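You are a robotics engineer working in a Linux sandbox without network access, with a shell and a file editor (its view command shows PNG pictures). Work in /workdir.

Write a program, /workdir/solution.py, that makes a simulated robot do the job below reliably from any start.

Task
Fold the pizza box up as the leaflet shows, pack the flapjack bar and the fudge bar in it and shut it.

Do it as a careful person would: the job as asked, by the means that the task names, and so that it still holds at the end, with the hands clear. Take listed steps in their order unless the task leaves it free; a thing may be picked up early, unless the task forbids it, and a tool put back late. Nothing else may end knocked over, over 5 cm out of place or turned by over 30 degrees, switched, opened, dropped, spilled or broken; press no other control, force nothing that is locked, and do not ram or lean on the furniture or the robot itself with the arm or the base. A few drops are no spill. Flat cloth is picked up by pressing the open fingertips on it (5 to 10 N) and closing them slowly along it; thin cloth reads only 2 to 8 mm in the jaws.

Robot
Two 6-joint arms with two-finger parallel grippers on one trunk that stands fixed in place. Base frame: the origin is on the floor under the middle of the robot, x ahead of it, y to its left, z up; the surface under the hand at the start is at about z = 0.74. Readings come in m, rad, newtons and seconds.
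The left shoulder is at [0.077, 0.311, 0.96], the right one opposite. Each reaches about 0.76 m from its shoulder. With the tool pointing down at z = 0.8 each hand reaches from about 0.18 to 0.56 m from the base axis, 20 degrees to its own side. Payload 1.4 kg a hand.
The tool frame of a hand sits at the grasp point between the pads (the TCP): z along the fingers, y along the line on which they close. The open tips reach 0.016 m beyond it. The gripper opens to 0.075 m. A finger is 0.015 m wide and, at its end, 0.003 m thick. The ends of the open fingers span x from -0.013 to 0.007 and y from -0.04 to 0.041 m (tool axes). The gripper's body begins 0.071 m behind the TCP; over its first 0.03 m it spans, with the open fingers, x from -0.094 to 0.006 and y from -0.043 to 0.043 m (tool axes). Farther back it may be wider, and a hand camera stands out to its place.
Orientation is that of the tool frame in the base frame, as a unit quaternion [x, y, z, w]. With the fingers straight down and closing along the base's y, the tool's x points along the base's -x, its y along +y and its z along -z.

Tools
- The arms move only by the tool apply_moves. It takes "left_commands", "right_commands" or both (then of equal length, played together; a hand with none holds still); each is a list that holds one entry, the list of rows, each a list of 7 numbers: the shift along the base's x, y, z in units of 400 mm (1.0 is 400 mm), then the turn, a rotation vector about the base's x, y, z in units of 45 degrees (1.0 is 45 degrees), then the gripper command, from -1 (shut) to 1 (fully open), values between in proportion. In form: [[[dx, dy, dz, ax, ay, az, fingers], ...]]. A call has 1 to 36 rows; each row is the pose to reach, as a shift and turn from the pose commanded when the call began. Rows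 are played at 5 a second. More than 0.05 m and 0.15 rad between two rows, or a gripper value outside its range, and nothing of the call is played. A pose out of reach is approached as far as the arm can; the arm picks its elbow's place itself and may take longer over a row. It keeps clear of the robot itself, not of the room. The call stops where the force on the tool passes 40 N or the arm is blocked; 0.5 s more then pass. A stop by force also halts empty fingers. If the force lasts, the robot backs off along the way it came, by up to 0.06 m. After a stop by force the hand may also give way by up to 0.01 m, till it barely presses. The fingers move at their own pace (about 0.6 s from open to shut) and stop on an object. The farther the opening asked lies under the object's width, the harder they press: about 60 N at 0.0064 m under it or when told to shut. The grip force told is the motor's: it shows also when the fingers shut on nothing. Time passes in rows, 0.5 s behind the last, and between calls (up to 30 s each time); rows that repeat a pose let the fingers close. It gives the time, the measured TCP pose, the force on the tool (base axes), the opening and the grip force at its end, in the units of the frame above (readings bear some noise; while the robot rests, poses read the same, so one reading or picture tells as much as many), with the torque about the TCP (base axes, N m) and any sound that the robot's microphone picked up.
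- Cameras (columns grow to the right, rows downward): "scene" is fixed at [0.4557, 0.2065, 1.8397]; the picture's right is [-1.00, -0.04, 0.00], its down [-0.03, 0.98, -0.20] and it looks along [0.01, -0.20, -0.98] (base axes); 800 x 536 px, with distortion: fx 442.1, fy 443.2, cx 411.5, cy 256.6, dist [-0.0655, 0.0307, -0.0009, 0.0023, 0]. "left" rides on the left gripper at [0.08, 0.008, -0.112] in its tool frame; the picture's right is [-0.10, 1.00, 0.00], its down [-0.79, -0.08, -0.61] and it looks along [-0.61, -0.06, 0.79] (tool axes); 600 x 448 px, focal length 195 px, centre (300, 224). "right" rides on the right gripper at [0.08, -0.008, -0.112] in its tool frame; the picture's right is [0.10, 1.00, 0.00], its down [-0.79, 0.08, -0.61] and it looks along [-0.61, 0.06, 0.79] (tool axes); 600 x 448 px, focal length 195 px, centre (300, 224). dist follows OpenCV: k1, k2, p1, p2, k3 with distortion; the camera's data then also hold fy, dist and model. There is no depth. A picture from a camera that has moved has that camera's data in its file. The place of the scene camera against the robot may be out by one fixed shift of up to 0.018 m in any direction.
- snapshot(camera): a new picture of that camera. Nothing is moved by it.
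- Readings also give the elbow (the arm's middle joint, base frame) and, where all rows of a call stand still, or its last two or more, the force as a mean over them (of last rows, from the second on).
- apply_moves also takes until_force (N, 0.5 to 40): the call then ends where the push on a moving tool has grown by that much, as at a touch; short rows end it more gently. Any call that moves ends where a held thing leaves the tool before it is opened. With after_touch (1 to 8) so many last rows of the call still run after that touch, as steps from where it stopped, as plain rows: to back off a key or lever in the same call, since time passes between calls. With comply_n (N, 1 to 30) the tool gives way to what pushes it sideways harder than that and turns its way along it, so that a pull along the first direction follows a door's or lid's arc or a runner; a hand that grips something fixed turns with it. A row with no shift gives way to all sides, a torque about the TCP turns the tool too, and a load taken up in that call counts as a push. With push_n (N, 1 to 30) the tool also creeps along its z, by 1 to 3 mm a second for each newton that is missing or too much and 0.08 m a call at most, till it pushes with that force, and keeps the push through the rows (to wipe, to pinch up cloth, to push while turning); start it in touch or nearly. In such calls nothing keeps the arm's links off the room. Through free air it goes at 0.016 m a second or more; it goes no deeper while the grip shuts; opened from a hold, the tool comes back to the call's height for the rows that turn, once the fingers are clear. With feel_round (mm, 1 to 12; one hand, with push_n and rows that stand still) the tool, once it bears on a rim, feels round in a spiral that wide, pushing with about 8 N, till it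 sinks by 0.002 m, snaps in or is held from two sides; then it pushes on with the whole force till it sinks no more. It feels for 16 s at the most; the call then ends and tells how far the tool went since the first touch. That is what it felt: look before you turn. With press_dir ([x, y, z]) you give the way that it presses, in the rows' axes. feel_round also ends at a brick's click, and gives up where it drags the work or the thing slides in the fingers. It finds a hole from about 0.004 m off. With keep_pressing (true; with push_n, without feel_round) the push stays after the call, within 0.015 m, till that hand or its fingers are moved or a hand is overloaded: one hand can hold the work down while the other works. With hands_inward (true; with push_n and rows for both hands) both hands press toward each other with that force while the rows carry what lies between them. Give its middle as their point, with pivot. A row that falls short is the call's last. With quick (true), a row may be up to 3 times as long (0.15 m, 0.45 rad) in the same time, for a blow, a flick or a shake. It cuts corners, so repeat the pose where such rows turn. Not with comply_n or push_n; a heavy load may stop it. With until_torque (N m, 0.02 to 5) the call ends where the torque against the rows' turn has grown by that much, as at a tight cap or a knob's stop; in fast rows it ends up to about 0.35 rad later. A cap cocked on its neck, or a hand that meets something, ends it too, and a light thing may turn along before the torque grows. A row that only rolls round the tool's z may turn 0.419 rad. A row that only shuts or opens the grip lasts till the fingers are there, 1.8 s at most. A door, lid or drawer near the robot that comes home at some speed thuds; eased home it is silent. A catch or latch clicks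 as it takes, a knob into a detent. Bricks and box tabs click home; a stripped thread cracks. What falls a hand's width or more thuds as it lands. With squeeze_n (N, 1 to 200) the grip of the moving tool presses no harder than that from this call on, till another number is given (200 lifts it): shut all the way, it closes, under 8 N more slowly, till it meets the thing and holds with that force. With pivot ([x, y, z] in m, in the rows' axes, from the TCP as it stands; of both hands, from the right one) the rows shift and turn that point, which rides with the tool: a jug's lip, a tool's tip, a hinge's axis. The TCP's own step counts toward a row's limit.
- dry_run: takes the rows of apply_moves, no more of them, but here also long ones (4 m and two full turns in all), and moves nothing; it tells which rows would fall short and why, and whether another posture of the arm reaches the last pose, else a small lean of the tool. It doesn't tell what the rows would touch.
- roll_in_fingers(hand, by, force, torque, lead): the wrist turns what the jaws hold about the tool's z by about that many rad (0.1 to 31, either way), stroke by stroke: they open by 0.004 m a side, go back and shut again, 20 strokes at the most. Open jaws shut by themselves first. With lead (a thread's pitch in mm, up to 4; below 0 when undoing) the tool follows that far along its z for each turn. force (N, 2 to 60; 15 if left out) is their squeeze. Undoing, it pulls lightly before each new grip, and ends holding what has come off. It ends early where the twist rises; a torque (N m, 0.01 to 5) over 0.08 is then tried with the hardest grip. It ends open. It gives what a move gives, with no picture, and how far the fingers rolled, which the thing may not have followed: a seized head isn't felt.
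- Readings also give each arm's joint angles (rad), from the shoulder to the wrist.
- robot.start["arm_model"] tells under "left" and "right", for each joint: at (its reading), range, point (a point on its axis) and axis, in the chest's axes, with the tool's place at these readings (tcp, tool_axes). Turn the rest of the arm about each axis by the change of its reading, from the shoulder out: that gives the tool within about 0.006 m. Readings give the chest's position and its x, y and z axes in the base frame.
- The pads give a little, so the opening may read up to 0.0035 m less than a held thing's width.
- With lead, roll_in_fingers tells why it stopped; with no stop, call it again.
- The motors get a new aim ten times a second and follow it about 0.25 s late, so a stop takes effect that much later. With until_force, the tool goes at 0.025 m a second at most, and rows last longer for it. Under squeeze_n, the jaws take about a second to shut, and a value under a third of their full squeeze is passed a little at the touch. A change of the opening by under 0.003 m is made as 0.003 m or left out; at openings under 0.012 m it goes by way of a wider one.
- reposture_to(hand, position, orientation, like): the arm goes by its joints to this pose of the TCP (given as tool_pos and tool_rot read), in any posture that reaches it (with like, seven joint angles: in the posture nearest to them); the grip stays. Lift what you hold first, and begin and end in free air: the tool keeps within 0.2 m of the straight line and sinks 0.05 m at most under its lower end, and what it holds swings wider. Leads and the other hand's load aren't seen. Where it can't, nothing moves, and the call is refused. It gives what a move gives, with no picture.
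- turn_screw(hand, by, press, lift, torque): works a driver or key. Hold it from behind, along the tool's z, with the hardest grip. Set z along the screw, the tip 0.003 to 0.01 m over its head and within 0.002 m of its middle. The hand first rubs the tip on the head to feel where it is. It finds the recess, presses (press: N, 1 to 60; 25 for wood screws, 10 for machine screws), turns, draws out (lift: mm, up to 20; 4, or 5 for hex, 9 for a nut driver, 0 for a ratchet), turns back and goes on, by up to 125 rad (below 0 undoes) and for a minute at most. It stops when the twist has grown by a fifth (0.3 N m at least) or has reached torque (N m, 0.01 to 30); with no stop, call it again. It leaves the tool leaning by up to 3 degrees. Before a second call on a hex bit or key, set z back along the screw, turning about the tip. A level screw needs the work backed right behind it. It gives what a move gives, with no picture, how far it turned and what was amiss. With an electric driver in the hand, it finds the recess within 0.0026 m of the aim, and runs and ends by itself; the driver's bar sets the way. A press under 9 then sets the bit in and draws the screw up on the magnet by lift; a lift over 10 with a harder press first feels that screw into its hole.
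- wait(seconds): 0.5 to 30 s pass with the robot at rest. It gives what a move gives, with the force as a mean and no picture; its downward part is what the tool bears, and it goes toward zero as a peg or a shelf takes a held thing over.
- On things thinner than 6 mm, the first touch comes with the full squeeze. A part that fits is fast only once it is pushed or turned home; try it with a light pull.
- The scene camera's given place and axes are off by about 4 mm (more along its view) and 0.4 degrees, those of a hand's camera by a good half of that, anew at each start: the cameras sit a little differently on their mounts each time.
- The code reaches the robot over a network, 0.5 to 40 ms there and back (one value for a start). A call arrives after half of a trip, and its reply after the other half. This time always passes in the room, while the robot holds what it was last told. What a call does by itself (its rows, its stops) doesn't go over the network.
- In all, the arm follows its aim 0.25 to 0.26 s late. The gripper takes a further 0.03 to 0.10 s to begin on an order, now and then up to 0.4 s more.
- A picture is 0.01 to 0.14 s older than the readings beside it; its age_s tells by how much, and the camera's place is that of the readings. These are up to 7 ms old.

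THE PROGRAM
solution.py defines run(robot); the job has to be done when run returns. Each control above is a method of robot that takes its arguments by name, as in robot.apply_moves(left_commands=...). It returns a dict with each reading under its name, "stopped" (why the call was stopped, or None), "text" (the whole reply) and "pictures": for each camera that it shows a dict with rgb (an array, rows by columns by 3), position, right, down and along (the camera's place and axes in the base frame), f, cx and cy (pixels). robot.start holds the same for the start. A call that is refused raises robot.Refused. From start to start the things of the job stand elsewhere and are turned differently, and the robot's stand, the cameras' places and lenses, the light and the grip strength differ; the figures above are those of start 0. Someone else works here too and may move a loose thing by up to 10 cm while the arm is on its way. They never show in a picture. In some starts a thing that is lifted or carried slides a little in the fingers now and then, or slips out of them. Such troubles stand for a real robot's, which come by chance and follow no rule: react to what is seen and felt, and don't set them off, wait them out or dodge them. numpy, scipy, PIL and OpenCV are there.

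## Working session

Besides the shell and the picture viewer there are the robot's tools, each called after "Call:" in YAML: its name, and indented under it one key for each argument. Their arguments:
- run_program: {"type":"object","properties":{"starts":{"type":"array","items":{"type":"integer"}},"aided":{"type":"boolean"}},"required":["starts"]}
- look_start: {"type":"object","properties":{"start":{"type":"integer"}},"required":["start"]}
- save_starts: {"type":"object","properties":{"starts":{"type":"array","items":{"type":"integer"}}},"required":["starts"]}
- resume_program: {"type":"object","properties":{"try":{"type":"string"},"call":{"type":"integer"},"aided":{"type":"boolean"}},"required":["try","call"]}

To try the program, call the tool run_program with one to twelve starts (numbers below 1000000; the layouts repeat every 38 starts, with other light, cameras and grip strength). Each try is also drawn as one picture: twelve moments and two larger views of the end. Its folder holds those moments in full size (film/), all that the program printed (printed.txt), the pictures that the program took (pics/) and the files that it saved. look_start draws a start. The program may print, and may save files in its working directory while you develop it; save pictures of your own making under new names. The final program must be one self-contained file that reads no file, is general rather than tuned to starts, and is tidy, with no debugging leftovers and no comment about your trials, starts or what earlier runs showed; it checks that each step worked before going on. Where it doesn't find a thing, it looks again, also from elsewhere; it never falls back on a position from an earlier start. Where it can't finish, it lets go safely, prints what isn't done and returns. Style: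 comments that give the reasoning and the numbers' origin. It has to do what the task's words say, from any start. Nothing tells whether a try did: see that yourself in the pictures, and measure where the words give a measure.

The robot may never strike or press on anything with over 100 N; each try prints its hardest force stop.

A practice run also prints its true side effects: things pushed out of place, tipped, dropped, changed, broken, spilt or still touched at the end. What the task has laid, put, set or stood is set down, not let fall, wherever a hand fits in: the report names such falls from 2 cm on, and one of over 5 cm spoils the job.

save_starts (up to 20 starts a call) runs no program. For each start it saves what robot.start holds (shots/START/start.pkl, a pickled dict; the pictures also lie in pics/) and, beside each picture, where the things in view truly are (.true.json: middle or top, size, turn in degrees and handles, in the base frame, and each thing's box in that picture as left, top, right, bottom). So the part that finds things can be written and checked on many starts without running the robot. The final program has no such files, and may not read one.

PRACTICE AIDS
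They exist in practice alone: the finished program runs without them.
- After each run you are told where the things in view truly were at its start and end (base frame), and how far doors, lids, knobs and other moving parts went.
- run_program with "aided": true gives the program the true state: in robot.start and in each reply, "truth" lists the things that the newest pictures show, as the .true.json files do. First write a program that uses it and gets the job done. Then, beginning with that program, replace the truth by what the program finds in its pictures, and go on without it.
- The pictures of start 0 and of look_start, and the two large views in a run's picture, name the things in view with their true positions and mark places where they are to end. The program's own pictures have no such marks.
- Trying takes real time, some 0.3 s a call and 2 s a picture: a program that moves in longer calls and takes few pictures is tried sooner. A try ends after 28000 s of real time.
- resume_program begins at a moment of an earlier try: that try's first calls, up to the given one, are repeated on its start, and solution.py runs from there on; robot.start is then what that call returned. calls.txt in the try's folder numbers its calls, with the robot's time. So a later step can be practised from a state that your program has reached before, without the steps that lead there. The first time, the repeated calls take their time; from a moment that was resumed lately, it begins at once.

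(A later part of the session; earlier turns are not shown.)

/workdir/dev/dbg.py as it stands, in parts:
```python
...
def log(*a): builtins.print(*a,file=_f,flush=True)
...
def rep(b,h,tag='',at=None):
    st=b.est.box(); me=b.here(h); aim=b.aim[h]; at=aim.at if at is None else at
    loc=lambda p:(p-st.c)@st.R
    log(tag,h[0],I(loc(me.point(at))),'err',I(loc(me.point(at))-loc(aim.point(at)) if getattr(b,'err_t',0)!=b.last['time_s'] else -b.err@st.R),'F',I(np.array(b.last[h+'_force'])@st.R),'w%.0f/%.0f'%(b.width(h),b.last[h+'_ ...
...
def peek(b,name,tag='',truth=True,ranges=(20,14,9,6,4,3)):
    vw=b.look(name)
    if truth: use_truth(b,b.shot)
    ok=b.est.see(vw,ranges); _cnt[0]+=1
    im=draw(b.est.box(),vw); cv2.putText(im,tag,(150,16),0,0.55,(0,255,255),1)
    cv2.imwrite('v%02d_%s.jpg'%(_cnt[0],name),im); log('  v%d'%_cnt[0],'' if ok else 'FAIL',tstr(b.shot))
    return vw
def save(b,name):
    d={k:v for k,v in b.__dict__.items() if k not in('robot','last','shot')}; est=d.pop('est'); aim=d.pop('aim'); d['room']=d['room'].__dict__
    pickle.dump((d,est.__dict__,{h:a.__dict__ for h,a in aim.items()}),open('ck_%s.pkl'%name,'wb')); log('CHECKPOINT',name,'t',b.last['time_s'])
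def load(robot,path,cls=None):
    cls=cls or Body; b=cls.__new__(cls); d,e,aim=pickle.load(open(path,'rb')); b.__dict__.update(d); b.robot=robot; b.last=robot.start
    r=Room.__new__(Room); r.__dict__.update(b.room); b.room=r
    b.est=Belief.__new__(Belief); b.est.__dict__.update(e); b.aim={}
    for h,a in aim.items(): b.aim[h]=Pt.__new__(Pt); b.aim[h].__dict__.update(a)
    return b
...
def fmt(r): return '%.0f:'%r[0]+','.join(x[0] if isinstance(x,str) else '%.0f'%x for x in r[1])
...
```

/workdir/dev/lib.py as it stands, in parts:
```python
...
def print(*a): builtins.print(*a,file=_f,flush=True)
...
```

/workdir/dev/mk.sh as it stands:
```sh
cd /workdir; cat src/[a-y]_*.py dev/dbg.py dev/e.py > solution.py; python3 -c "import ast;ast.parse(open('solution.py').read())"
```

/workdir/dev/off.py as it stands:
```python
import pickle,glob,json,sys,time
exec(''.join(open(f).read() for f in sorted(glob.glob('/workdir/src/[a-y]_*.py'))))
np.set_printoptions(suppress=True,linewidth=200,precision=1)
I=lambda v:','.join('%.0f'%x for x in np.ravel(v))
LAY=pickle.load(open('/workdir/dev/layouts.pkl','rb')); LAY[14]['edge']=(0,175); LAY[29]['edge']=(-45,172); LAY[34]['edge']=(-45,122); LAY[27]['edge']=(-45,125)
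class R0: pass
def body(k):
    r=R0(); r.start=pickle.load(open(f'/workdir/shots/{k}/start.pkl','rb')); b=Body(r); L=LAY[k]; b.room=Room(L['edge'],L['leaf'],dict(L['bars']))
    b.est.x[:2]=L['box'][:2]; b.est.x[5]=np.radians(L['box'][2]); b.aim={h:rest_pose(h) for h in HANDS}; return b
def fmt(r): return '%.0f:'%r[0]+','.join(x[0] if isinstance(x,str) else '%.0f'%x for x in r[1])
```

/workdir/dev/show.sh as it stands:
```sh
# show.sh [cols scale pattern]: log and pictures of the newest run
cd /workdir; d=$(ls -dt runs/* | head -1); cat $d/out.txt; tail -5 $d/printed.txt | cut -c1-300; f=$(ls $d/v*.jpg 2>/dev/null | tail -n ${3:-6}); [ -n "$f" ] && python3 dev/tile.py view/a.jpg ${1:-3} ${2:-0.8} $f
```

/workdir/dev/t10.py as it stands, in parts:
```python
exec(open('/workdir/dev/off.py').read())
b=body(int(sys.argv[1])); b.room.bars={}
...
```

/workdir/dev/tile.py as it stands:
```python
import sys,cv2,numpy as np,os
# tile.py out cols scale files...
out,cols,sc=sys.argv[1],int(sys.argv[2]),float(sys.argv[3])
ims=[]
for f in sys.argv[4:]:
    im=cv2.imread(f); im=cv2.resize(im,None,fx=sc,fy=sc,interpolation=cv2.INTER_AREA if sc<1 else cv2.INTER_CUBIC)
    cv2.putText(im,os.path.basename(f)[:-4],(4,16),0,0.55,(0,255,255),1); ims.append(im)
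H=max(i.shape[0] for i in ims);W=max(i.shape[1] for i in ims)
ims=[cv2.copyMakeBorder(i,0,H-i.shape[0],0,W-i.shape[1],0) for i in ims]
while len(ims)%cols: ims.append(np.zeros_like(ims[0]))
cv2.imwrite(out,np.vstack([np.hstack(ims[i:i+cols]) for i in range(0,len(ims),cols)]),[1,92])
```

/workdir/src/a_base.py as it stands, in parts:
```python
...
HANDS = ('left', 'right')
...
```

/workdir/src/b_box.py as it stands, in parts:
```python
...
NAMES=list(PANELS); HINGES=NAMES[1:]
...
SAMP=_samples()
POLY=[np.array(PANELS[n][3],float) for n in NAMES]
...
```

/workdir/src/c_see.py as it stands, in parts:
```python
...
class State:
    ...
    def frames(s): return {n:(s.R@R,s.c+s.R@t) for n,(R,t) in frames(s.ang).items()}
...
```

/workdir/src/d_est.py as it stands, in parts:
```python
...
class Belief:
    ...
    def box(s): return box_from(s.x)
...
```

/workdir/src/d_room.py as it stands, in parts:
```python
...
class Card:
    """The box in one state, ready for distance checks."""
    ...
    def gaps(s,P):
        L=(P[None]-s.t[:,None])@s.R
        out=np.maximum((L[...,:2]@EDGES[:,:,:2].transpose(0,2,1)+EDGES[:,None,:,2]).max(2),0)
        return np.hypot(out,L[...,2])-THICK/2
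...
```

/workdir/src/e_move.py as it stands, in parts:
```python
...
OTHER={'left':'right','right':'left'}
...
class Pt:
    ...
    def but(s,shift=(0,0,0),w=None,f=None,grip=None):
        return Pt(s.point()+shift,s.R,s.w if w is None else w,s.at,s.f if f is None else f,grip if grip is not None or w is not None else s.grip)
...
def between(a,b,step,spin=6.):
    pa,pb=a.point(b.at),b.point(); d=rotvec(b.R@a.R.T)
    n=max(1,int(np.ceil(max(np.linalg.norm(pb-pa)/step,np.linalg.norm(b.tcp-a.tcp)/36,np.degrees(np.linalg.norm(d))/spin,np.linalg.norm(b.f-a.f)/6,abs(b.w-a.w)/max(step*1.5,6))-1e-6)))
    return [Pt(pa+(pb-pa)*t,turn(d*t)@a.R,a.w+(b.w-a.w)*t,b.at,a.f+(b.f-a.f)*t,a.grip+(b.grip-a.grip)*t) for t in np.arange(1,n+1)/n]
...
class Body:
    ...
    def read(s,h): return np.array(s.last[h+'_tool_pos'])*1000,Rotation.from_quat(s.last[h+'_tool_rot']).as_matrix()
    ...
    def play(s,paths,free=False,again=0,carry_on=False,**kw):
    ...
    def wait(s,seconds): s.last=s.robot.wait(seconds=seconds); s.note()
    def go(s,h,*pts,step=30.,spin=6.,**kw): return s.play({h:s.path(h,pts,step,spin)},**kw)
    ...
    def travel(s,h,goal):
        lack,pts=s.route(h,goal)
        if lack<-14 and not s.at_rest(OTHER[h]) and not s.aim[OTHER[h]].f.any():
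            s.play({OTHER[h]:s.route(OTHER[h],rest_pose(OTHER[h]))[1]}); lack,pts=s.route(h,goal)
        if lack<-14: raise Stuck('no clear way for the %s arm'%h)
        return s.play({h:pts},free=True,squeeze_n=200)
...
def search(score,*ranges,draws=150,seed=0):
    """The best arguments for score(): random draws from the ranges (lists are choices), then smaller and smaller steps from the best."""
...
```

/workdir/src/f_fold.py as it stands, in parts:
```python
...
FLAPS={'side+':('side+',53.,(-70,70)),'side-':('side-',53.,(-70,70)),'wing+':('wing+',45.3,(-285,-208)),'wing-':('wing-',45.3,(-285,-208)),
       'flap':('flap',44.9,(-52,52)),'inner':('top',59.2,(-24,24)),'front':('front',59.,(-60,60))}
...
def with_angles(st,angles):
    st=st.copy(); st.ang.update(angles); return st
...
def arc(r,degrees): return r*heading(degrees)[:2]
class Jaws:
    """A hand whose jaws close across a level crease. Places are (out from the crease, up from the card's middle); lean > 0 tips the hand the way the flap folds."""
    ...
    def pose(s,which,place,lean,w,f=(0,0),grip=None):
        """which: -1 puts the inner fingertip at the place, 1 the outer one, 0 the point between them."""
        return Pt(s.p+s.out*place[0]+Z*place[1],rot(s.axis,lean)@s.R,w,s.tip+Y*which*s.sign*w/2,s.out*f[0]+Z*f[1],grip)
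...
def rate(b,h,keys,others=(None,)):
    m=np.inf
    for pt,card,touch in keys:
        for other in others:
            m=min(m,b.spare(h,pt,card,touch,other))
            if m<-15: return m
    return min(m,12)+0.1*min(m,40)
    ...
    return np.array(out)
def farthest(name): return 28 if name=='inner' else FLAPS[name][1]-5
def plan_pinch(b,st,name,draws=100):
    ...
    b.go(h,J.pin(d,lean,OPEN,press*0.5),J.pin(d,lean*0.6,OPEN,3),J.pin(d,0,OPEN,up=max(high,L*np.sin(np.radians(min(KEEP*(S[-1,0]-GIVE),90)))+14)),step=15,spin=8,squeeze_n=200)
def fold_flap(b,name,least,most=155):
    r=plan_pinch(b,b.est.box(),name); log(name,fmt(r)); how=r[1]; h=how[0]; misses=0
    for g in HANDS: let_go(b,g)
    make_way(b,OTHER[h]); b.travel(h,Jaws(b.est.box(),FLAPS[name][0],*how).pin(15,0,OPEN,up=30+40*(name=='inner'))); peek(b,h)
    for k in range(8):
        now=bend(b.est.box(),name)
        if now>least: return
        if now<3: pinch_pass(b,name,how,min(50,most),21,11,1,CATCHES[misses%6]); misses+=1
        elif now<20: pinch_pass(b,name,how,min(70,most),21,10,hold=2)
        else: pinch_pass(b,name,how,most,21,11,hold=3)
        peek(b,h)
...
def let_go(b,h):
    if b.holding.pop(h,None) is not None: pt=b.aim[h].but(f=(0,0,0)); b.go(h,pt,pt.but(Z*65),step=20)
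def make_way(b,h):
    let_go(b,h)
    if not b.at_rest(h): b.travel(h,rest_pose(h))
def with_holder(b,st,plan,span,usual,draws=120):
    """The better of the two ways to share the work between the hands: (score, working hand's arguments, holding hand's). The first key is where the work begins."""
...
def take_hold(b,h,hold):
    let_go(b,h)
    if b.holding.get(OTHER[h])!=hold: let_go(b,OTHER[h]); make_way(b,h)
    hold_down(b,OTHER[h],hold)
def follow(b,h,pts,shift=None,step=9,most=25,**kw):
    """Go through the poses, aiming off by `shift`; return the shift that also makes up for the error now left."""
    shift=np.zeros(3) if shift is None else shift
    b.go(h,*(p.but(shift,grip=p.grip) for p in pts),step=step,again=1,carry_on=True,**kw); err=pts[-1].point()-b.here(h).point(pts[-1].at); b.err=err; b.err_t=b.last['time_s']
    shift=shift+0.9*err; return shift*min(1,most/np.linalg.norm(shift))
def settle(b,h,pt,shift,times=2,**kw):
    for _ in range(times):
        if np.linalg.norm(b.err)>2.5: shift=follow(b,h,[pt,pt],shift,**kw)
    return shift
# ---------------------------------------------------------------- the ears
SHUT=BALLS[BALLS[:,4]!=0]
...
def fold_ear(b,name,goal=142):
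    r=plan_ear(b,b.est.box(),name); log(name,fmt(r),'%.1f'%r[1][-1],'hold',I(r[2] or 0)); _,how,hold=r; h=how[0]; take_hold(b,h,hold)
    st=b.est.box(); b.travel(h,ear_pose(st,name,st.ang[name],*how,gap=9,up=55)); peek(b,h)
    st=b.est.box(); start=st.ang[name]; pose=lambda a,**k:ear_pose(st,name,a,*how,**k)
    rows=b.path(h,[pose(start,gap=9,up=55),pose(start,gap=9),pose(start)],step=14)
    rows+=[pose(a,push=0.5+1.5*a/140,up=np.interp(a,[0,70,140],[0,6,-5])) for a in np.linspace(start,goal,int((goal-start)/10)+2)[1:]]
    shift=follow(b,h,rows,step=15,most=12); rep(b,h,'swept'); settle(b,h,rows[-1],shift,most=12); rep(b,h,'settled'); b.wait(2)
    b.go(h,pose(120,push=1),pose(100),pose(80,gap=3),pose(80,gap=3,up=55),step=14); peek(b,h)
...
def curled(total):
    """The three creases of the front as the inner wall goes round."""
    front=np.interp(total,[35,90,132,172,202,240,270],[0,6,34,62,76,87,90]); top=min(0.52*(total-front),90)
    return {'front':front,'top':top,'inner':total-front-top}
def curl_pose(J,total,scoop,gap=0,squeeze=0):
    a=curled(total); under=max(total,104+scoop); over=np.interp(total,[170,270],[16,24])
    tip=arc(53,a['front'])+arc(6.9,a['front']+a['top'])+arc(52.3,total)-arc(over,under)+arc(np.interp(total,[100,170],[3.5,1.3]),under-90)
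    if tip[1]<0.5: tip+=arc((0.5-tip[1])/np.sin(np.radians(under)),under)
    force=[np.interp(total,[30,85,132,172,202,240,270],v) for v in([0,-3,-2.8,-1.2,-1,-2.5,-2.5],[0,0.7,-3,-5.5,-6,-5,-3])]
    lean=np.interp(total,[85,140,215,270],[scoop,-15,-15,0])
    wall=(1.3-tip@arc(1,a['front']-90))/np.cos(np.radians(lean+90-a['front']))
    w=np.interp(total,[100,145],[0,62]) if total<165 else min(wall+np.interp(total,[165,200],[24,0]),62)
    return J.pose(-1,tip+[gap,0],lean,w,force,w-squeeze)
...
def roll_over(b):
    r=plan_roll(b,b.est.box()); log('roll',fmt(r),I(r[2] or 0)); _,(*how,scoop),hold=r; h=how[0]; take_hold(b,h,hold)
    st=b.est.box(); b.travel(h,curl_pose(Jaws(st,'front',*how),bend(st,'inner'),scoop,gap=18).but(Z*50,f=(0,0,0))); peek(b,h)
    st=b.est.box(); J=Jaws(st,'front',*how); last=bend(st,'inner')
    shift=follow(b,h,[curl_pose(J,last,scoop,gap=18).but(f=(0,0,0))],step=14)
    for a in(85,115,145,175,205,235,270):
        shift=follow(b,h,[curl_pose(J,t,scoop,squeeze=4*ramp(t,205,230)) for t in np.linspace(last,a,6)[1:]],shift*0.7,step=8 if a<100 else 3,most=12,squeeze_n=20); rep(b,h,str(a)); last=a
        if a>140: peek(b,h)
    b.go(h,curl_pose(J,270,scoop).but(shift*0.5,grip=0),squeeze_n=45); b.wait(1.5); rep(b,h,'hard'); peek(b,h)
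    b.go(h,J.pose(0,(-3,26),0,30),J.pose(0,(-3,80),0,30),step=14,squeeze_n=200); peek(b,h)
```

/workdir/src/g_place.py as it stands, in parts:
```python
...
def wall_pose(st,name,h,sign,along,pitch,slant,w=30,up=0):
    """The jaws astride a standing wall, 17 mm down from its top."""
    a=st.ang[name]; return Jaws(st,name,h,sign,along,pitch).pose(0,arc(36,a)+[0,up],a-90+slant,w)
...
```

View /workdir/view/a.jpg

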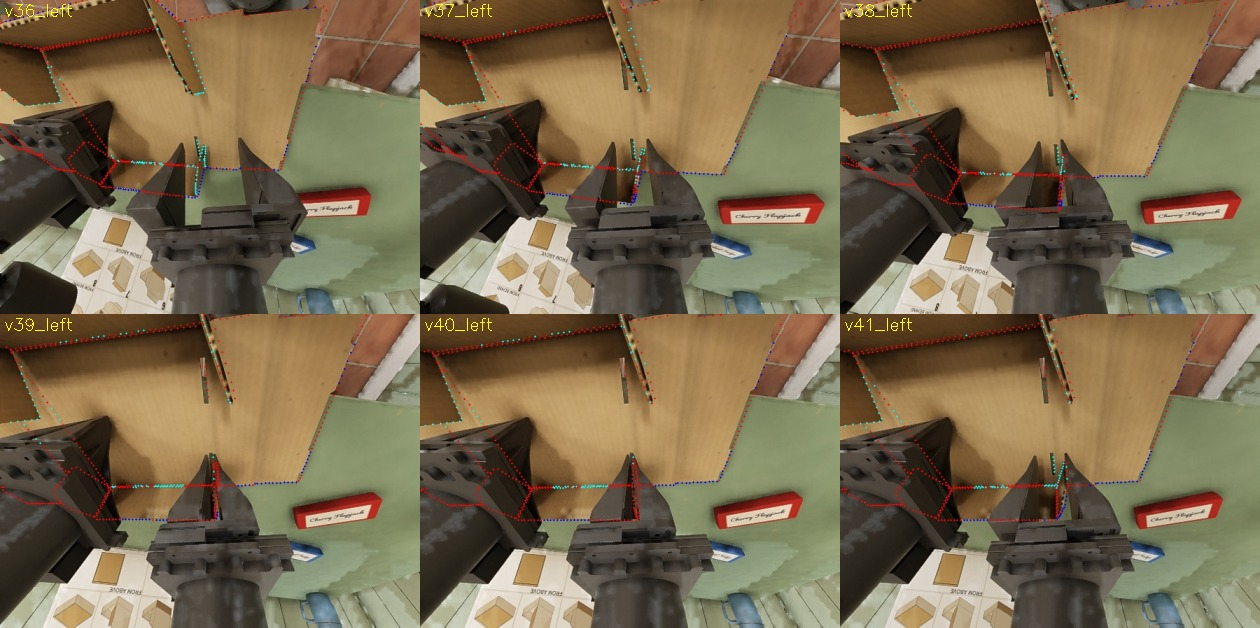

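```bash
cd /workdir; cat > dev/t11.py <<'E'
exec(open('/workdir/dev/off.py').read())
def gap(f,t,i,s,e):
    st=State([0,0,0],np.eye(3),{'front':f,'top':t,'inner':i,'side+':s,'fear+':e}); F=st.frames(); k=NAMES.index('fear+'); S=SAMP[SAMP[:,0]==k][:,1:3]; S=np.r_[S,POLY[k]]
    R,tt=F['fear+']; P=tt+np.c_[S,0*S[:,0]]@R.T; g=Card(st).gaps(P)
    return ' '.join('%s %.1f@%s'%(n,g[NAMES.index(n)].min(),I(P[g[NAMES.index(n)].argmin()]-[91.6,0,0])) for n in('front','top','inner'))
for a in((63,33,40,67,80),(63,33,40,68,77),(86,38,42,69,112),(97,38,42,76,131),(87,20,14,68,92),(98,38,26,72,124),(86,25,26,76,88),(86,18,12,68,89),(98,13,7,68,112)): print(a,gap(*a))
E
python3 dev/t11.py; python3 - <<'E'
import cv2
im=cv2.imread('/workdir/runs/034_start26/v04_left.jpg'); im2=cv2.imread('/workdir/runs/034_start26/v05_left.jpg')
import glob,numpy as np
f=sorted(glob.glob('/workdir/runs/034_start26/pics/*left.png')); print(f)
cv2.imwrite('/workdir/view/a.jpg',np.hstack([cv2.resize(cv2.imread(x)[20:300,150:400],None,fx=2.4,fy=2.4,interpolation=cv2.INTER_CUBIC) for x in f[-7:-5]]))
E
```

```text
(63, 33, 40, 67, 80) front 3.0@-3,85,5 top 15.1@7,45,54 inner 5.6@7,48,62
(63, 33, 40, 68, 77) front 0.9@10,33,26 top 12.1@10,45,53 inner 4.1@10,48,61
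(86, 38, 42, 69, 112) front 2.3@-3,88,4 top 11.2@-12,85,56 inner 1.1@-19,69,62
(97, 38, 42, 76, 131) front 1.6@-3,88,7 top 5.5@-15,86,54 inner 0.7@-30,69,58
(87, 20, 14, 68, 92) front 2.3@-3,88,4 top 4.0@-5,74,61 inner 2.1@-5,67,63
(98, 38, 26, 72, 124) front 1.6@-3,88,7 top 4.0@-16,84,55 inner 1.9@-26,70,60
(86, 25, 26, 76, 88) front 1.2@-1,29,19 top 1.9@-2,59,60 inner 1.2@-2,59,60
(86, 18, 12, 68, 89) front 2.3@-3,85,5 top 3.1@-2,46,61 inner 1.8@-3,67,63
(98, 13, 7, 68, 112) front 1.8@-3,88,4 top 2.8@-12,86,56 inner 3.4@-12,86,56
['/workdir/runs/034_start26/pics/179_left.png', '/workdir/runs/034_start26/pics/184_left.png', '/workdir/runs/034_start26/pics/187_left.png', '/workdir/runs/034_start26/pics/189_left.png', '/workdir/runs/034_start26/pics/191_left.png', '/workdir/runs/034_start26/pics/193_left.png', '/workdir/runs/034_start26/pics/196_left.png', '/workdir/runs/034_start26/pics/198_left.png']
```

View /workdir/view/a.jpg

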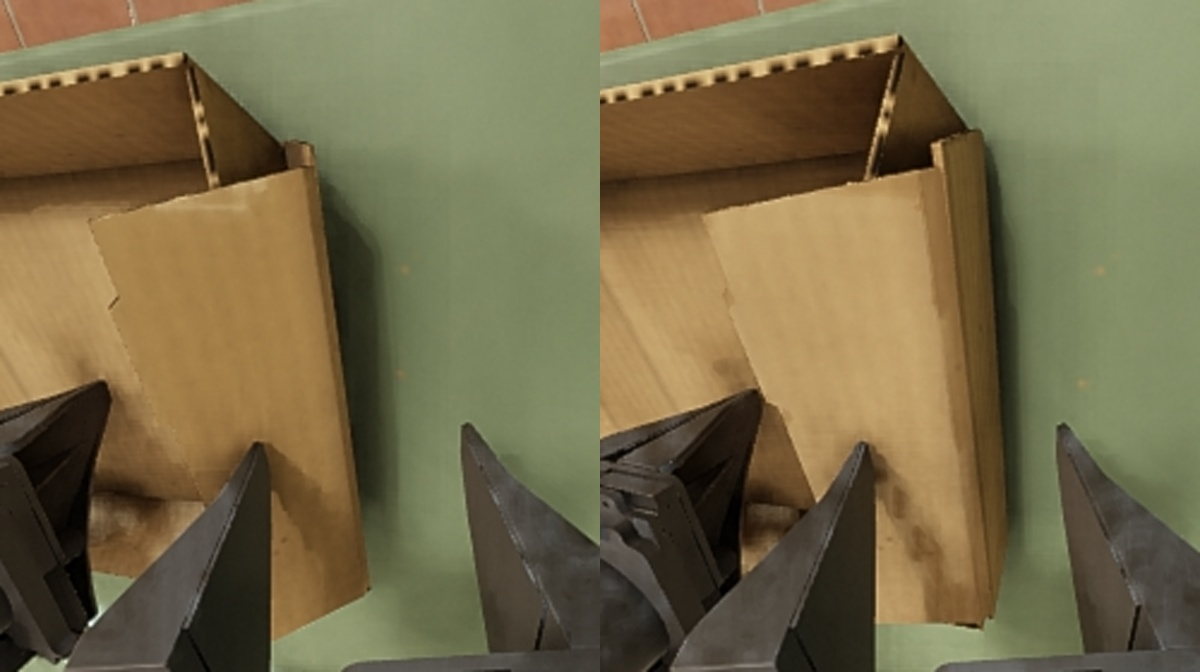

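```bash
cd /workdir; python3 - <<'E'
s=open('src/f_fold.py').read()
s=s.replace("def farthest(name): return 28 if name=='inner' else FLAPS[name][1]-5","def farthest(name): return {'inner':28,'side+':36,'side-':36}.get(name,40)")
s=s.replace("def fold_flap(b,name,least,most=155):","def fold_flap(b,name,least,most=145):")
s=s.replace("most,21,11,hold=3)","most,21,11,hold=6)")
s=s.replace("front=np.interp(total,[35,90,132,172,202,240,270],[0,6,34,62,76,87,90])","front=np.interp(total,[35,70,110,148,180,270],[0,12,50,86,89,90])")
s=s.replace("force=[np.interp(total,[30,85,132,172,202,240,270],v) for v in([0,-3,-2.8,-1.2,-1,-2.5,-2.5],[0,0.7,-3,-5.5,-6,-5,-3])]","force=[np.interp(total,[30,70,110,148,180,210,240,270],v) for v in([0,-2.3,-2.4,-1.3,0,-0.5,-2.5,-2.5],[0,0.8,-0.8,-2.2,-4.5,-6,-5,-3])]")
s=s.replace("np.interp(total,[100,145],[0,62]) if total<165 else min(wall+np.interp(total,[165,200],[24,0]),62)","np.interp(total,[100,150],[0,62]) if total<165 else min(wall+np.interp(total,[165,205],[24,0]),62)")
s=s.replace("for a in(85,115,145,175,205,235,270):","for a in(80,115,148,180,205,235,270):")
open('src/f_fold.py','w').write(s)
s=open('src/g_place.py').read()
s+='''def stand_up(b,name,angle=95):
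    st=b.est.box(); up=with_angles(st,{name:angle}); cards=[Card(st),Card(up)]
    def score(*how):
        keys=[(wall_pose(s,name,*how,0,up=z),c,(name,)) for z in(0,45) for s,c in zip((st,up),cards)]
        return rate(b,how[0],keys)-0.05*abs(how[3])-0.03*abs(how[2])
    r=search(score,list(HANDS),[1,-1],(-45,45),(-45,45),draws=80); how=r[1]; h=how[0]; log('stand',name,fmt(r))
    for g in HANDS: let_go(b,g)
    make_way(b,OTHER[h]); b.travel(h,wall_pose(up,name,*how,0,w=45,up=45)); peek(b,h)
    up=with_angles(b.est.box(),{name:angle}); grasp=wall_pose(up,name,*how,0,w=45); shut=grasp.but(w=0)
    b.go(h,grasp.but(Z*45),grasp,step=14,free=True)
    b.play({h:between(grasp,shut,4)+[shut]*4},squeeze_n=12); rep(b,h,'grasp')
    b.go(h,grasp,grasp.but(Z*45),step=12,squeeze_n=200); peek(b,h)
'''
open('src/g_place.py','w').write(s)
E
cat > dev/e.py <<'E'
def run(robot):
    b=load(robot,'/workdir/runs/034_start26/ck_inner.pkl')
    for n in('side+','side-'): stand_up(b,n)
    save(b,'inner'); roll_over(b); save(b,'roll')
E
sh dev/mk.sh
```

```text
(no output)
```

Call:
resume_program:
  try: "034_start26"
  call: 141
  aided: true

```text
start 26: the program ran to its end; ended at 381 s after 36 calls; force stops 0; side effects: stall box is still touched; stall box inner is still touched; picture: runs/036_start26/film.png
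truly, at the start (base frame, m): pizza box middle [0.404, -0.175, 0.741], turned 175.0 degrees; flapjack bar middle [0.431, 0.183, 0.748], turned 121.0 degrees; pizza box inside top [0.404, -0.176, 0.743], turned 175.0 degrees; fudge bar middle [0.575, 0.191, 0.748], turned 79.0 degrees; pizza box right side middle [0.292, -0.164, 0.741], turned to -0.0 degrees (shut 90.0, open 0.0); pizza box right front ear middle [0.303, -0.047, 0.741], turned to -0.0 degrees (shut 90.0, open 0.0); pizza box right back ear middle [0.281, -0.281, 0.741], turned to 0.0 degrees (shut 90.0, open 0.0); pizza box front wall middle [0.416, -0.057, 0.741], turned to -0.0 degrees (shut 90.0, open 0.0); pizza box wall top middle [0.419, -0.027, 0.741], turned to -0.0 degrees (shut 90.0, open 0.0); pizza box back wall middle [0.393, -0.292, 0.741], turned to -0.0 degrees (shut 90.0, open 0.0); pizza box inner wall middle [0.421, 0.002, 0.741], turned to -0.0 degrees (shut 90.0, open 0.0); pizza box left side middle [0.517, -0.185, 0.741], turned to 0.0 degrees (shut 90.0, open 0.0); pizza box left front ear middle [0.528, -0.068, 0.741], turned to -0.0 degrees (shut 90.0, open 0.0); pizza box right lid wing middle [0.28, -0.399, 0.741], turned to 0.0 degrees (shut 90.0, open 0.0); pizza box left back ear middle [0.506, -0.302, 0.741], turned to 0.0 degrees (shut 90.0, open 0.0); pizza box lid middle [0.382, -0.405, 0.741], turned to 0.0 degrees (shut 90.0, open 0.0)
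truly, at the end (base frame, m): pizza box middle [0.414, -0.177, 0.741], turned -154.0 degrees; flapjack bar middle [0.431, 0.183, 0.748], turned 121.0 degrees; pizza box inside top [0.414, -0.179, 0.743], turned -154.0 degrees; fudge bar middle [0.575, 0.191, 0.748], turned 79.0 degrees; pizza box wall top middle [0.377, -0.102, 0.797], turned to 27.1 degrees (shut 90.0, open 0.0); pizza box inner wall middle [0.389, -0.127, 0.803], turned to 50.6 degrees (shut 90.0, open 0.0); pizza box front wall middle [0.375, -0.097, 0.768], turned to 96.0 degrees (shut 90.0, open 0.0); pizza box right back ear middle [0.396, -0.291, 0.774], turned to 77.8 degrees (shut 90.0, open 0.0); pizza box right side middle [0.33, -0.218, 0.767], turned to 76.7 degrees (shut 90.0, open 0.0); pizza box left front ear middle [0.442, -0.081, 0.774], turned to 117.5 degrees (shut 90.0, open 0.0); pizza box right front ear middle [0.321, -0.142, 0.773], turned to 123.7 degrees (shut 90.0, open 0.0); pizza box back wall middle [0.465, -0.284, 0.742], turned to 0.0 degrees (shut 90.0, open 0.0); pizza box left back ear middle [0.513, -0.234, 0.774], turned to 79.8 degrees (shut 90.0, open 0.0); pizza box left side middle [0.498, -0.137, 0.767], turned to 75.9 degrees (shut 90.0, open 0.0); pizza box lid middle [0.514, -0.386, 0.742], turned to -0.0 degrees (shut 90.0, open 0.0); pizza box right lid wing middle [0.423, -0.434, 0.742], turned to 0.1 degrees (shut 90.0, open 0.0)
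truly, parts that move: pizza box right side turns from 90 (shut) to 0 (open) degrees: -0 at the start, -0 to 92 on the way, 76.7 at the end; pizza box right front ear turns from 90 (shut) to 0 (open) degrees: -0 at the start, -0 to 125.5 on the way, 123.7 at the end; pizza box right back ear turns from 90 (shut) to 0 (open) degrees: 0 at the start, 0 to 78.1 on the way, 77.8 at the end; pizza box front wall turns from 90 (shut) to 0 (open) degrees: -0 at the start, -0.1 to 96 on the way, 96 at the end; pizza box wall top turns from 90 (shut) to 0 (open) degrees: -0 at the start, -0 to 28.8 on the way, 27.1 at the end; pizza box back wall turns from 90 (shut) to 0 (open) degrees: -0 at the start, -0 to -0 on the way, 0 at the end; pizza box inner wall turns from 90 (shut) to 0 (open) degrees: -0 at the start, -0 to 71.1 on the way, 50.6 at the end; pizza box left side turns from 90 (shut) to 0 (open) degrees: 0 at the start, 0 to 92 on the way, 75.9 at the end
```

```bash
cd /workdir; sh dev/show.sh 3 0.7 6 | grep -v '^  v[0-9]* *$'
```

```text
stand side+ 15:r,1,0,0
  v1  top=11 inner=18 side+=67 side-=68 fear+=80 fear-=72 bear+=78 bear-=79 B397,-150,90
grasp r 0,75,35 err 0,-8,-2 F 3,-2,3 w3/12 | side+=92 B407,-150,90
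  v2  side+=76
stand side- -12:r,1,-10,43
   !! row 9 (right hand): the held thing left the tool; the commanded  []
grasp r -14,-87,69 err 0,0,0 F 0,-1,1 w0/40 | side-=89 bear-=82 B413,-176,116
  v4  side-=77 bear-=80
CHECKPOINT inner t 335.8
roll 14:l,-1,-3,-0,-40 -31,38,7,2,-7
hold r -34,37,-1 err -3,-1,-3 F -1,1,20 w0/40 | 
80 l 162,-2,51 err 7,2,-10 F 2,-1,-3 w0/41 | front=14 top=24 inner=32
115 l 111,-1,88 err 1,2,3 F 6,0,0 w18/0 | front=52 top=26 inner=34 side-=74 fear-=76
148 l 58,-2,85 err -5,1,4 F 5,0,2 w60/0 | front=85 side+=74 fear+=89 fear-=90
180 l 42,-3,70 err -11,0,10 F 5,1,4 w57/0 | front=93 top=27 inner=44 side+=76 side-=76 fear+=104 fear-=105
205 l 51,-2,62 err -5,1,17 F 5,1,12 w41/10 | top=20 inner=61
235 l 57,-2,58 err -9,1,27 F 7,1,13 w36/16 | top=17 inner=68 side-=78
   !!  ['left OOR: row 4 (row 4: the arm would meet the other arm; short by 0.004 m and 0.07 rad)']
270 l 66,-3,56 err -17,1,30 F 9,1,14 w35/16 | inner=71 side+=78
hard l 73,-5,60 err -14,-1,39 F 4,0,13 w0/40 | front=96 top=29 inner=49 side-=76 fear+=125 fear-=121
   !!  ['left OOR: row 1 (row 1: the arm would meet the other arm; short by 0.008 m and 0.017 rad)']
  v12  top=27 inner=51 side+=77 fear+=124 fear-=118
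CHECKPOINT roll t 380.6
```

View /workdir/view/a.jpg

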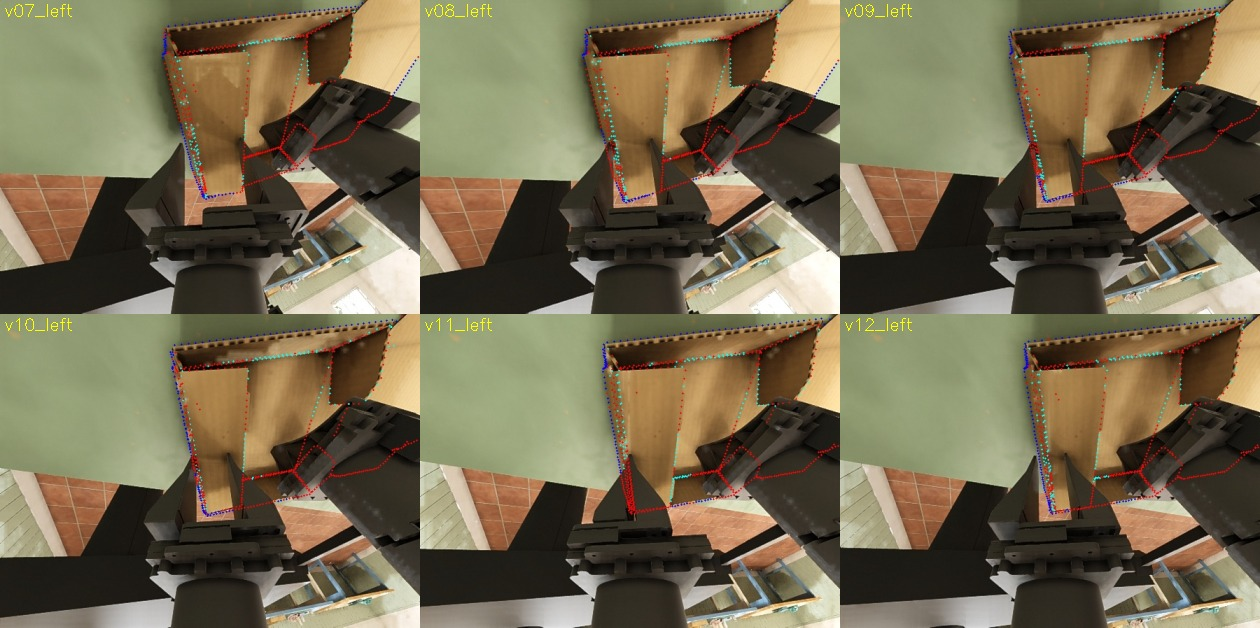

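```bash
cd /workdir; python3 - <<'E'
s=open('src/g_place.py').read(); s=s[:s.index('def stand_up')]; open('src/g_place.py','w').write(s)
s=open('src/f_fold.py').read()
i=s.index('# ---------------------------------------------------------------- the ears')
s=s[:i]+'''# ---------------------------------------------------------------- pushing a raised flap right over
def push_pose(J,L,angle,lean,gap=0,push=0):
    """Shut fingers against a flap's outer face: its edge bears on the finger's tapered back until the flap is the steeper of the two, then the tip bears on the flap."""
    face=max(angle,104+lean); tip=arc(L,angle)-arc(15,face)+arc(1.3+3*np.cos(np.radians(face-90-lean)),face-90)
    return J.pose(0,tip+[gap,0],lean,0,arc(push,angle+90))
def plan_push(b,st,name,goal,draws=100):
    crease,L,span=FLAPS[name]; now=st.ang[name]; cards=[Card(with_angles(st,{name:a})) for a in(now,100,goal)]
    def keys(h,sign,along,pitch,lean):
        J=Jaws(st,crease,h,sign,along,pitch); first=push_pose(J,L,now,lean,gap=10)
        return [(first.but(Z*45),cards[0],()),(first,cards[0],(name,)),(push_pose(J,L,100,lean),cards[1],(name,)),(push_pose(J,L,goal,lean),cards[2],(name,))]
    def plan(h):
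        score,how=search(lambda *x:rate(b,h,keys(h,*x))-0.05*abs(x[2])-0.03*abs(x[1]-np.mean(span))-0.25*max(x[3]+50-now,0),[1,-1],span,(-40,40),(-30,30),draws=draws)
        return score,[h]+how,keys(h,*how)
    return with_holder(b,st,plan,(-140,130),'right',draws)
def push_over(b,name,goal):
    r=plan_push(b,b.est.box(),name,goal); log('push',name,fmt(r),'hold',I(r[2] or 0)); _,(*how,lean),hold=r; h=how[0]; crease,L,_=FLAPS[name]; take_hold(b,h,hold)
    st=b.est.box(); b.travel(h,push_pose(Jaws(st,crease,*how),L,st.ang[name],lean,gap=10).but(Z*45)); peek(b,h)
    st=b.est.box(); J=Jaws(st,crease,*how); now=st.ang[name]; pose=lambda a,**k:push_pose(J,L,a,lean,**k); most=5.*L/53
    shift=follow(b,h,[pose(now,gap=10)],step=14)
    rows=[pose(a,push=most*min(0.3+(a-now)/70,1)) for a in np.linspace(now,goal,int((goal-now)/10)+2)]
    shift=follow(b,h,rows,shift*0.7,most=12); rep(b,h,'pushed'); settle(b,h,rows[-1],shift,most=14); rep(b,h,'settled'); b.wait(5)
    b.go(h,pose(130,push=most/2),pose(100),pose(85,gap=3),pose(85,gap=3).but(Z*50),step=14); peek(b,h)
'''+s[i:]
s=s.replace("front=np.interp(total,[35,70,110,148,180,270],[0,12,50,86,89,90])","front=np.interp(total,[35,70,110,150,180,210,270],[0,10,42,72,82,87,90])")
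open('src/f_fold.py','w').write(s)
E
cat > dev/e.py <<'E'
def run(robot):
    b=load(robot,'/workdir/runs/030_start26/ck_sides.pkl')
    for n in('side+','side-'): push_over(b,n,156)
    save(b,'sides')
    for n in('fear-','fear+','bear-','bear+'): fold_ear(b,n)
    save(b,'ears'); fold_flap(b,'inner',25,78); save(b,'inner'); roll_over(b); save(b,'roll')
E
sh dev/mk.sh
```

```text
(no output)
```

Call:
resume_program:
  try: "030_start26"
  call: 73
  aided: true

```text
start 26: the program ran to its end; ended at 410 s after 113 calls; force stops 0; side effects: stall box is still touched; stall box inner is still touched; picture: runs/037_start26/film.png
truly, at the start (base frame, m): pizza box middle [0.404, -0.175, 0.741], turned 175.0 degrees; flapjack bar middle [0.431, 0.183, 0.748], turned 121.0 degrees; pizza box inside top [0.404, -0.176, 0.743], turned 175.0 degrees; fudge bar middle [0.575, 0.191, 0.748], turned 79.0 degrees; pizza box right side middle [0.292, -0.164, 0.741], turned to -0.0 degrees (shut 90.0, open 0.0); pizza box right front ear middle [0.303, -0.047, 0.741], turned to -0.0 degrees (shut 90.0, open 0.0); pizza box right back ear middle [0.281, -0.281, 0.741], turned to 0.0 degrees (shut 90.0, open 0.0); pizza box front wall middle [0.416, -0.057, 0.741], turned to -0.0 degrees (shut 90.0, open 0.0); pizza box wall top middle [0.419, -0.027, 0.741], turned to -0.0 degrees (shut 90.0, open 0.0); pizza box back wall middle [0.393, -0.292, 0.741], turned to -0.0 degrees (shut 90.0, open 0.0); pizza box inner wall middle [0.421, 0.002, 0.741], turned to -0.0 degrees (shut 90.0, open 0.0); pizza box left side middle [0.517, -0.185, 0.741], turned to 0.0 degrees (shut 90.0, open 0.0); pizza box left front ear middle [0.528, -0.068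, 0.741], turned to -0.0 degrees (shut 90.0, open 0.0); pizza box right lid wing middle [0.28, -0.399, 0.741], turned to 0.0 degrees (shut 90.0, open 0.0); pizza box left back ear middle [0.506, -0.302, 0.741], turned to 0.0 degrees (shut 90.0, open 0.0); pizza box lid middle [0.382, -0.405, 0.741], turned to 0.0 degrees (shut 90.0, open 0.0)
truly, at the end (base frame, m): pizza box middle [0.396, -0.148, 0.741], turned 180.0 degrees; flapjack bar middle [0.431, 0.183, 0.748], turned 121.0 degrees; pizza box inside top [0.396, -0.15, 0.743], turned 180.0 degrees; fudge bar middle [0.575, 0.191, 0.748], turned 79.0 degrees; pizza box inner wall middle [0.397, -0.07, 0.818], turned to 49.8 degrees (shut 90.0, open 0.0); pizza box wall top middle [0.397, -0.05, 0.798], turned to 8.0 degrees (shut 90.0, open 0.0); pizza box front wall middle [0.397, -0.053, 0.768], turned to 82.5 degrees (shut 90.0, open 0.0); pizza box right front ear middle [0.335, -0.059, 0.773], turned to 87.9 degrees (shut 90.0, open 0.0); pizza box left back ear middle [0.46, -0.242, 0.774], turned to 81.1 degrees (shut 90.0, open 0.0); pizza box back wall middle [0.395, -0.267, 0.742], turned to 0.0 degrees (shut 90.0, open 0.0); pizza box right back ear middle [0.333, -0.241, 0.773], turned to 80.5 degrees (shut 90.0, open 0.0); pizza box left side middle [0.489, -0.149, 0.767], turned to 76.3 degrees (shut 90.0, open 0.0); pizza box left front ear middle [0.461, -0.059, 0.774], turned to 87.4 degrees (shut 90.0, open 0.0); pizza box right side middle [0.305, -0.148, 0.768], turned to 79.8 degrees (shut 90.0, open 0.0); pizza box lid middle [0.394, -0.38, 0.742], turned to -0.0 degrees (shut 90.0, open 0.0); pizza box left lid wing middle [0.497, -0.384, 0.742], turned to 0.0 degrees (shut 90.0,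 open 0.0)
truly, parts that move: pizza box right side turns from 90 (shut) to 0 (open) degrees: -0 at the start, -0 to 148.4 on the way, 79.8 at the end; pizza box right front ear turns from 90 (shut) to 0 (open) degrees: -0 at the start, -27.8 to 149.6 on the way, 87.9 at the end; pizza box right back ear turns from 90 (shut) to 0 (open) degrees: 0 at the start, -28.1 to 152.5 on the way, 80.5 at the end; pizza box front wall turns from 90 (shut) to 0 (open) degrees: -0 at the start, -0.3 to 95.2 on the way, 82.5 at the end; pizza box wall top turns from 90 (shut) to 0 (open) degrees: -0 at the start, -0.4 to 18 on the way, 8 at the end; pizza box back wall turns from 90 (shut) to 0 (open) degrees: -0 at the start, -0.1 to 0.1 on the way, 0 at the end; pizza box inner wall turns from 90 (shut) to 0 (open) degrees: -0 at the start, -1.2 to 78.9 on the way, 49.8 at the end; pizza box left side turns from 90 (shut) to 0 (open) degrees: 0 at the start, 0 to 135.2 on the way, 76.3 at the end
```

```bash
cd /workdir; sh dev/show.sh 3 0.7 6 | grep -v '^  v[0-9]* *$'
```

```text
push side+ 13:r,1,-0,1,-2 hold 120,-20,22,-8,44
hold l 123,-17,-1 err 3,3,-3 F 4,3,23 w0/41 | side+=76 side-=78 B395,-141,90
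pushed r -1,56,28 err -1,3,9 F -1,6,11 w0/41 | side+=139 fear+=-4 bear+=-4
settled r -1,54,24 err -1,1,5 F -1,5,16 w0/41 | side+=144 fear+=-14 bear+=-14
  v2  side+=87 fear+=-11 bear+=-11
push side- 12:r,-1,0,1,15 hold 118,-2,30,-13,46
hold l 123,2,0 err 4,3,-3 F 5,3,23 w0/41 | 
pushed r 3,-65,19 err 2,-11,0 F -1,-5,6 w0/41 | side-=135
settled r 3,-62,21 err 3,-8,1 F 1,-7,0 w0/41 | 
  v4  side-=79
CHECKPOINT sides t 222.1
fear- 13:l,21,-13,98,19,0 0.1 hold -140,37,0,0,0
hold r -141,42,-1 err -1,5,-4 F 1,0,16 w0/41 | 
swept l 56,-67,25 err -1,-6,4 F 4,7,1 w0/38 | side-=75 fear-=147
settled l 58,-61,20 err 1,0,-1 F 0,-3,0 w0/38 | fear-=140
  v6  fear-=80
fear+ 13:l,9,-4,86,30,0 0.3 hold -140,37,0,0,0
swept l 55,64,30 err -4,7,3 F 1,-2,1 w0/38 | side+=80 fear+=150
settled l 57,58,28 err -1,1,0 F 3,4,0 w0/38 | fear+=145
  v8  fear+=82
bear- 13:r,12,23,-82,28,0 0.2 hold 51,45,14,-4,-13
hold l 55,47,-1 err 4,2,-3 F 3,2,18 w0/38 | 
   !!  ['the left forearm leant on something, up to 6 N']
swept r -60,-66,35 err -2,-1,3 F -3,1,3 w0/36 | side-=70 bear-=137
   !!  ['the left forearm leant on something, up to 5 N']
   !!  ['the left forearm leant on something, up to 6 N']
settled r -58,-70,35 err -1,-5,3 F -7,-2,1 w0/36 | bear-=143
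   !!  ['the left forearm leant on something, up to 6 N']
   !!  ['the left forearm leant on something, up to 6 N']
  v10  bear-=82
bear+ 14:r,4,3,-84,22,0 0.0 hold 118,14,10,-6,52
hold l 123,18,-1 err 6,4,-4 F 0,2,18 w0/38 | 
swept r -54,64,21 err 5,5,-2 F -1,-5,-2 w0/40 | side+=82 bear+=152
settled r -59,59,24 err -1,0,1 F 1,3,1 w0/40 | side+=80 bear+=144
  v12  bear+=81
CHECKPOINT ears t 321.0
inner 1:r,1,11,-14
catch r 139,21,-3 err 3,11,-2 F 0,-1,17 w63/11 | 
d5 50,43,61 r 139,9,-11 err -1,-2,-7 F -6,2,26 w42/0 | side+=88
catch r 136,18,-2 err 0,7,-2 F 2,-2,19 w68/12 | B395,-136,90
d10 50,41,65 r 135,10,-11 err 0,0,-7 F -5,3,25 w45/0 | top=3
catch r 142,18,-2 err 6,7,-2 F 3,-2,18 w57/9 | 
d-1 50,43,57 r 147,11,-12 err 2,1,-8 F -5,3,26 w36/0 | top=-0 inner=10 side+=92 fear+=101 fear-=77
  v16  top=3 side+=88 fear+=82 fear-=73
d10 70,46,61 r 139,9,-8 err 5,-2,-4 F -3,0,22 w50/6 | top=13 inner=56
  v17  top=4 inner=30 B396,-148,89
CHECKPOINT inner t 371.1
roll 13:l,1,14,-2,-40 -29,-8,10,0,-22
hold r -33,-2,-1 err -4,6,-4 F -1,0,23 w0/36 | 
80 l 158,20,53 err 2,5,-6 F 3,0,-2 w0/41 | front=13 top=14 inner=50
115 l 121,18,81 err 4,4,0 F 5,5,1 w19/0 | front=38 top=17 inner=58
148 l 80,17,77 err 3,3,-1 F 4,3,2 w60/0 | front=59 inner=72 side+=85 fear+=85 fear-=76
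180 l 54,16,65 err -5,2,5 F 4,7,5 w57/1 | front=80 inner=75 fear+=88 fear-=109
205 l 52,17,57 err -6,2,12 F 4,4,10 w40/10 | front=93 top=14 side-=78 fear+=122 fear-=129
235 l 56,18,55 err -11,3,23 F 5,3,13 w36/16 | front=95 inner=78 side+=82 side-=80 fear+=140 fear-=134
270 l 65,17,55 err -19,2,29 F -2,-4,13 w32/16 | top=13 fear+=136
hard l 75,17,61 err -12,2,41 F -1,-4,14 w0/19 | top=15 inner=65 side+=80 side-=76 fear+=127 fear-=113
  v25  front=82 top=8 inner=50 fear+=88 fear-=87
CHECKPOINT roll t 409.5
```

View /workdir/view/a.jpg

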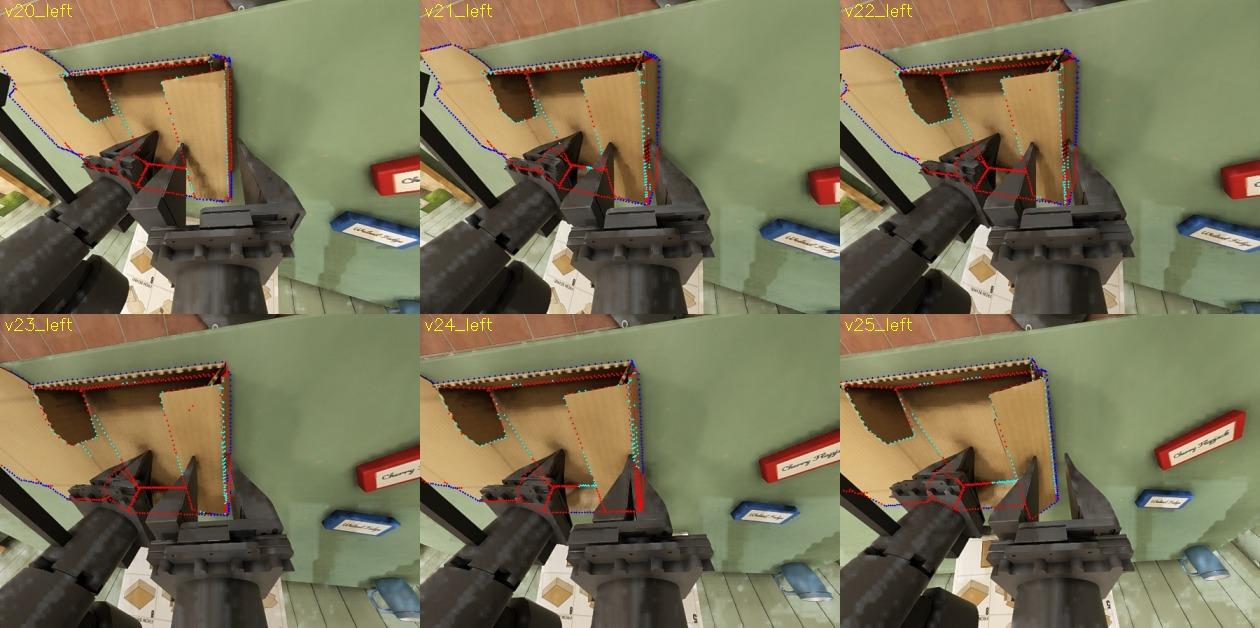

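```bash
cd /workdir; cat > dev/e.py <<'E'
def probe(b,name):
    goal=148; r=plan_push(b,b.est.box(),name,goal); log('push',name,fmt(r),'hold',I(r[2] or 0)); _,(*how,lean),hold=r; h=how[0]; crease,L,_=FLAPS[name]; take_hold(b,h,hold)
    st=b.est.box(); b.travel(h,push_pose(Jaws(st,crease,*how),L,st.ang[name],lean,gap=10).but(Z*45)); peek(b,h)
    st=b.est.box(); J=Jaws(st,crease,*how); now=st.ang[name]; pose=lambda a,**k:push_pose(J,L+3,a,lean,**k); most=4.*L/53
    shift=follow(b,h,[pose(now,gap=10)],step=14)
    rows=[pose(a,push=most*min(0.3+(a-now)/70,1)) for a in np.linspace(now,130,7)]
    shift=follow(b,h,rows,shift*0.7,most=12); rep(b,h,'pushed')
    for f,a in((9,142),(15,148),(21,152),(27,156)):
        pt=pose(a).but(f=J.out*-0.3*f-Z*f); b.go(h,pt.but(shift*[1,1,0]),pt.but(shift*[1,1,0]),step=6); rep(b,h,str(f)); b.wait(1.5); rep(b,h,str(f))
    b.wait(3); peek(b,h)
    b.go(h,pose(130,push=most/2),pose(100),pose(85,gap=3),pose(85,gap=3).but(Z*50),step=14); peek(b,h)
def run(robot):
    b=load(robot,'/workdir/runs/030_start26/ck_sides.pkl')
    for n in('side+','side-'): probe(b,n)
    save(b,'sides')
E
sh dev/mk.sh
```

```text
(no output)
```

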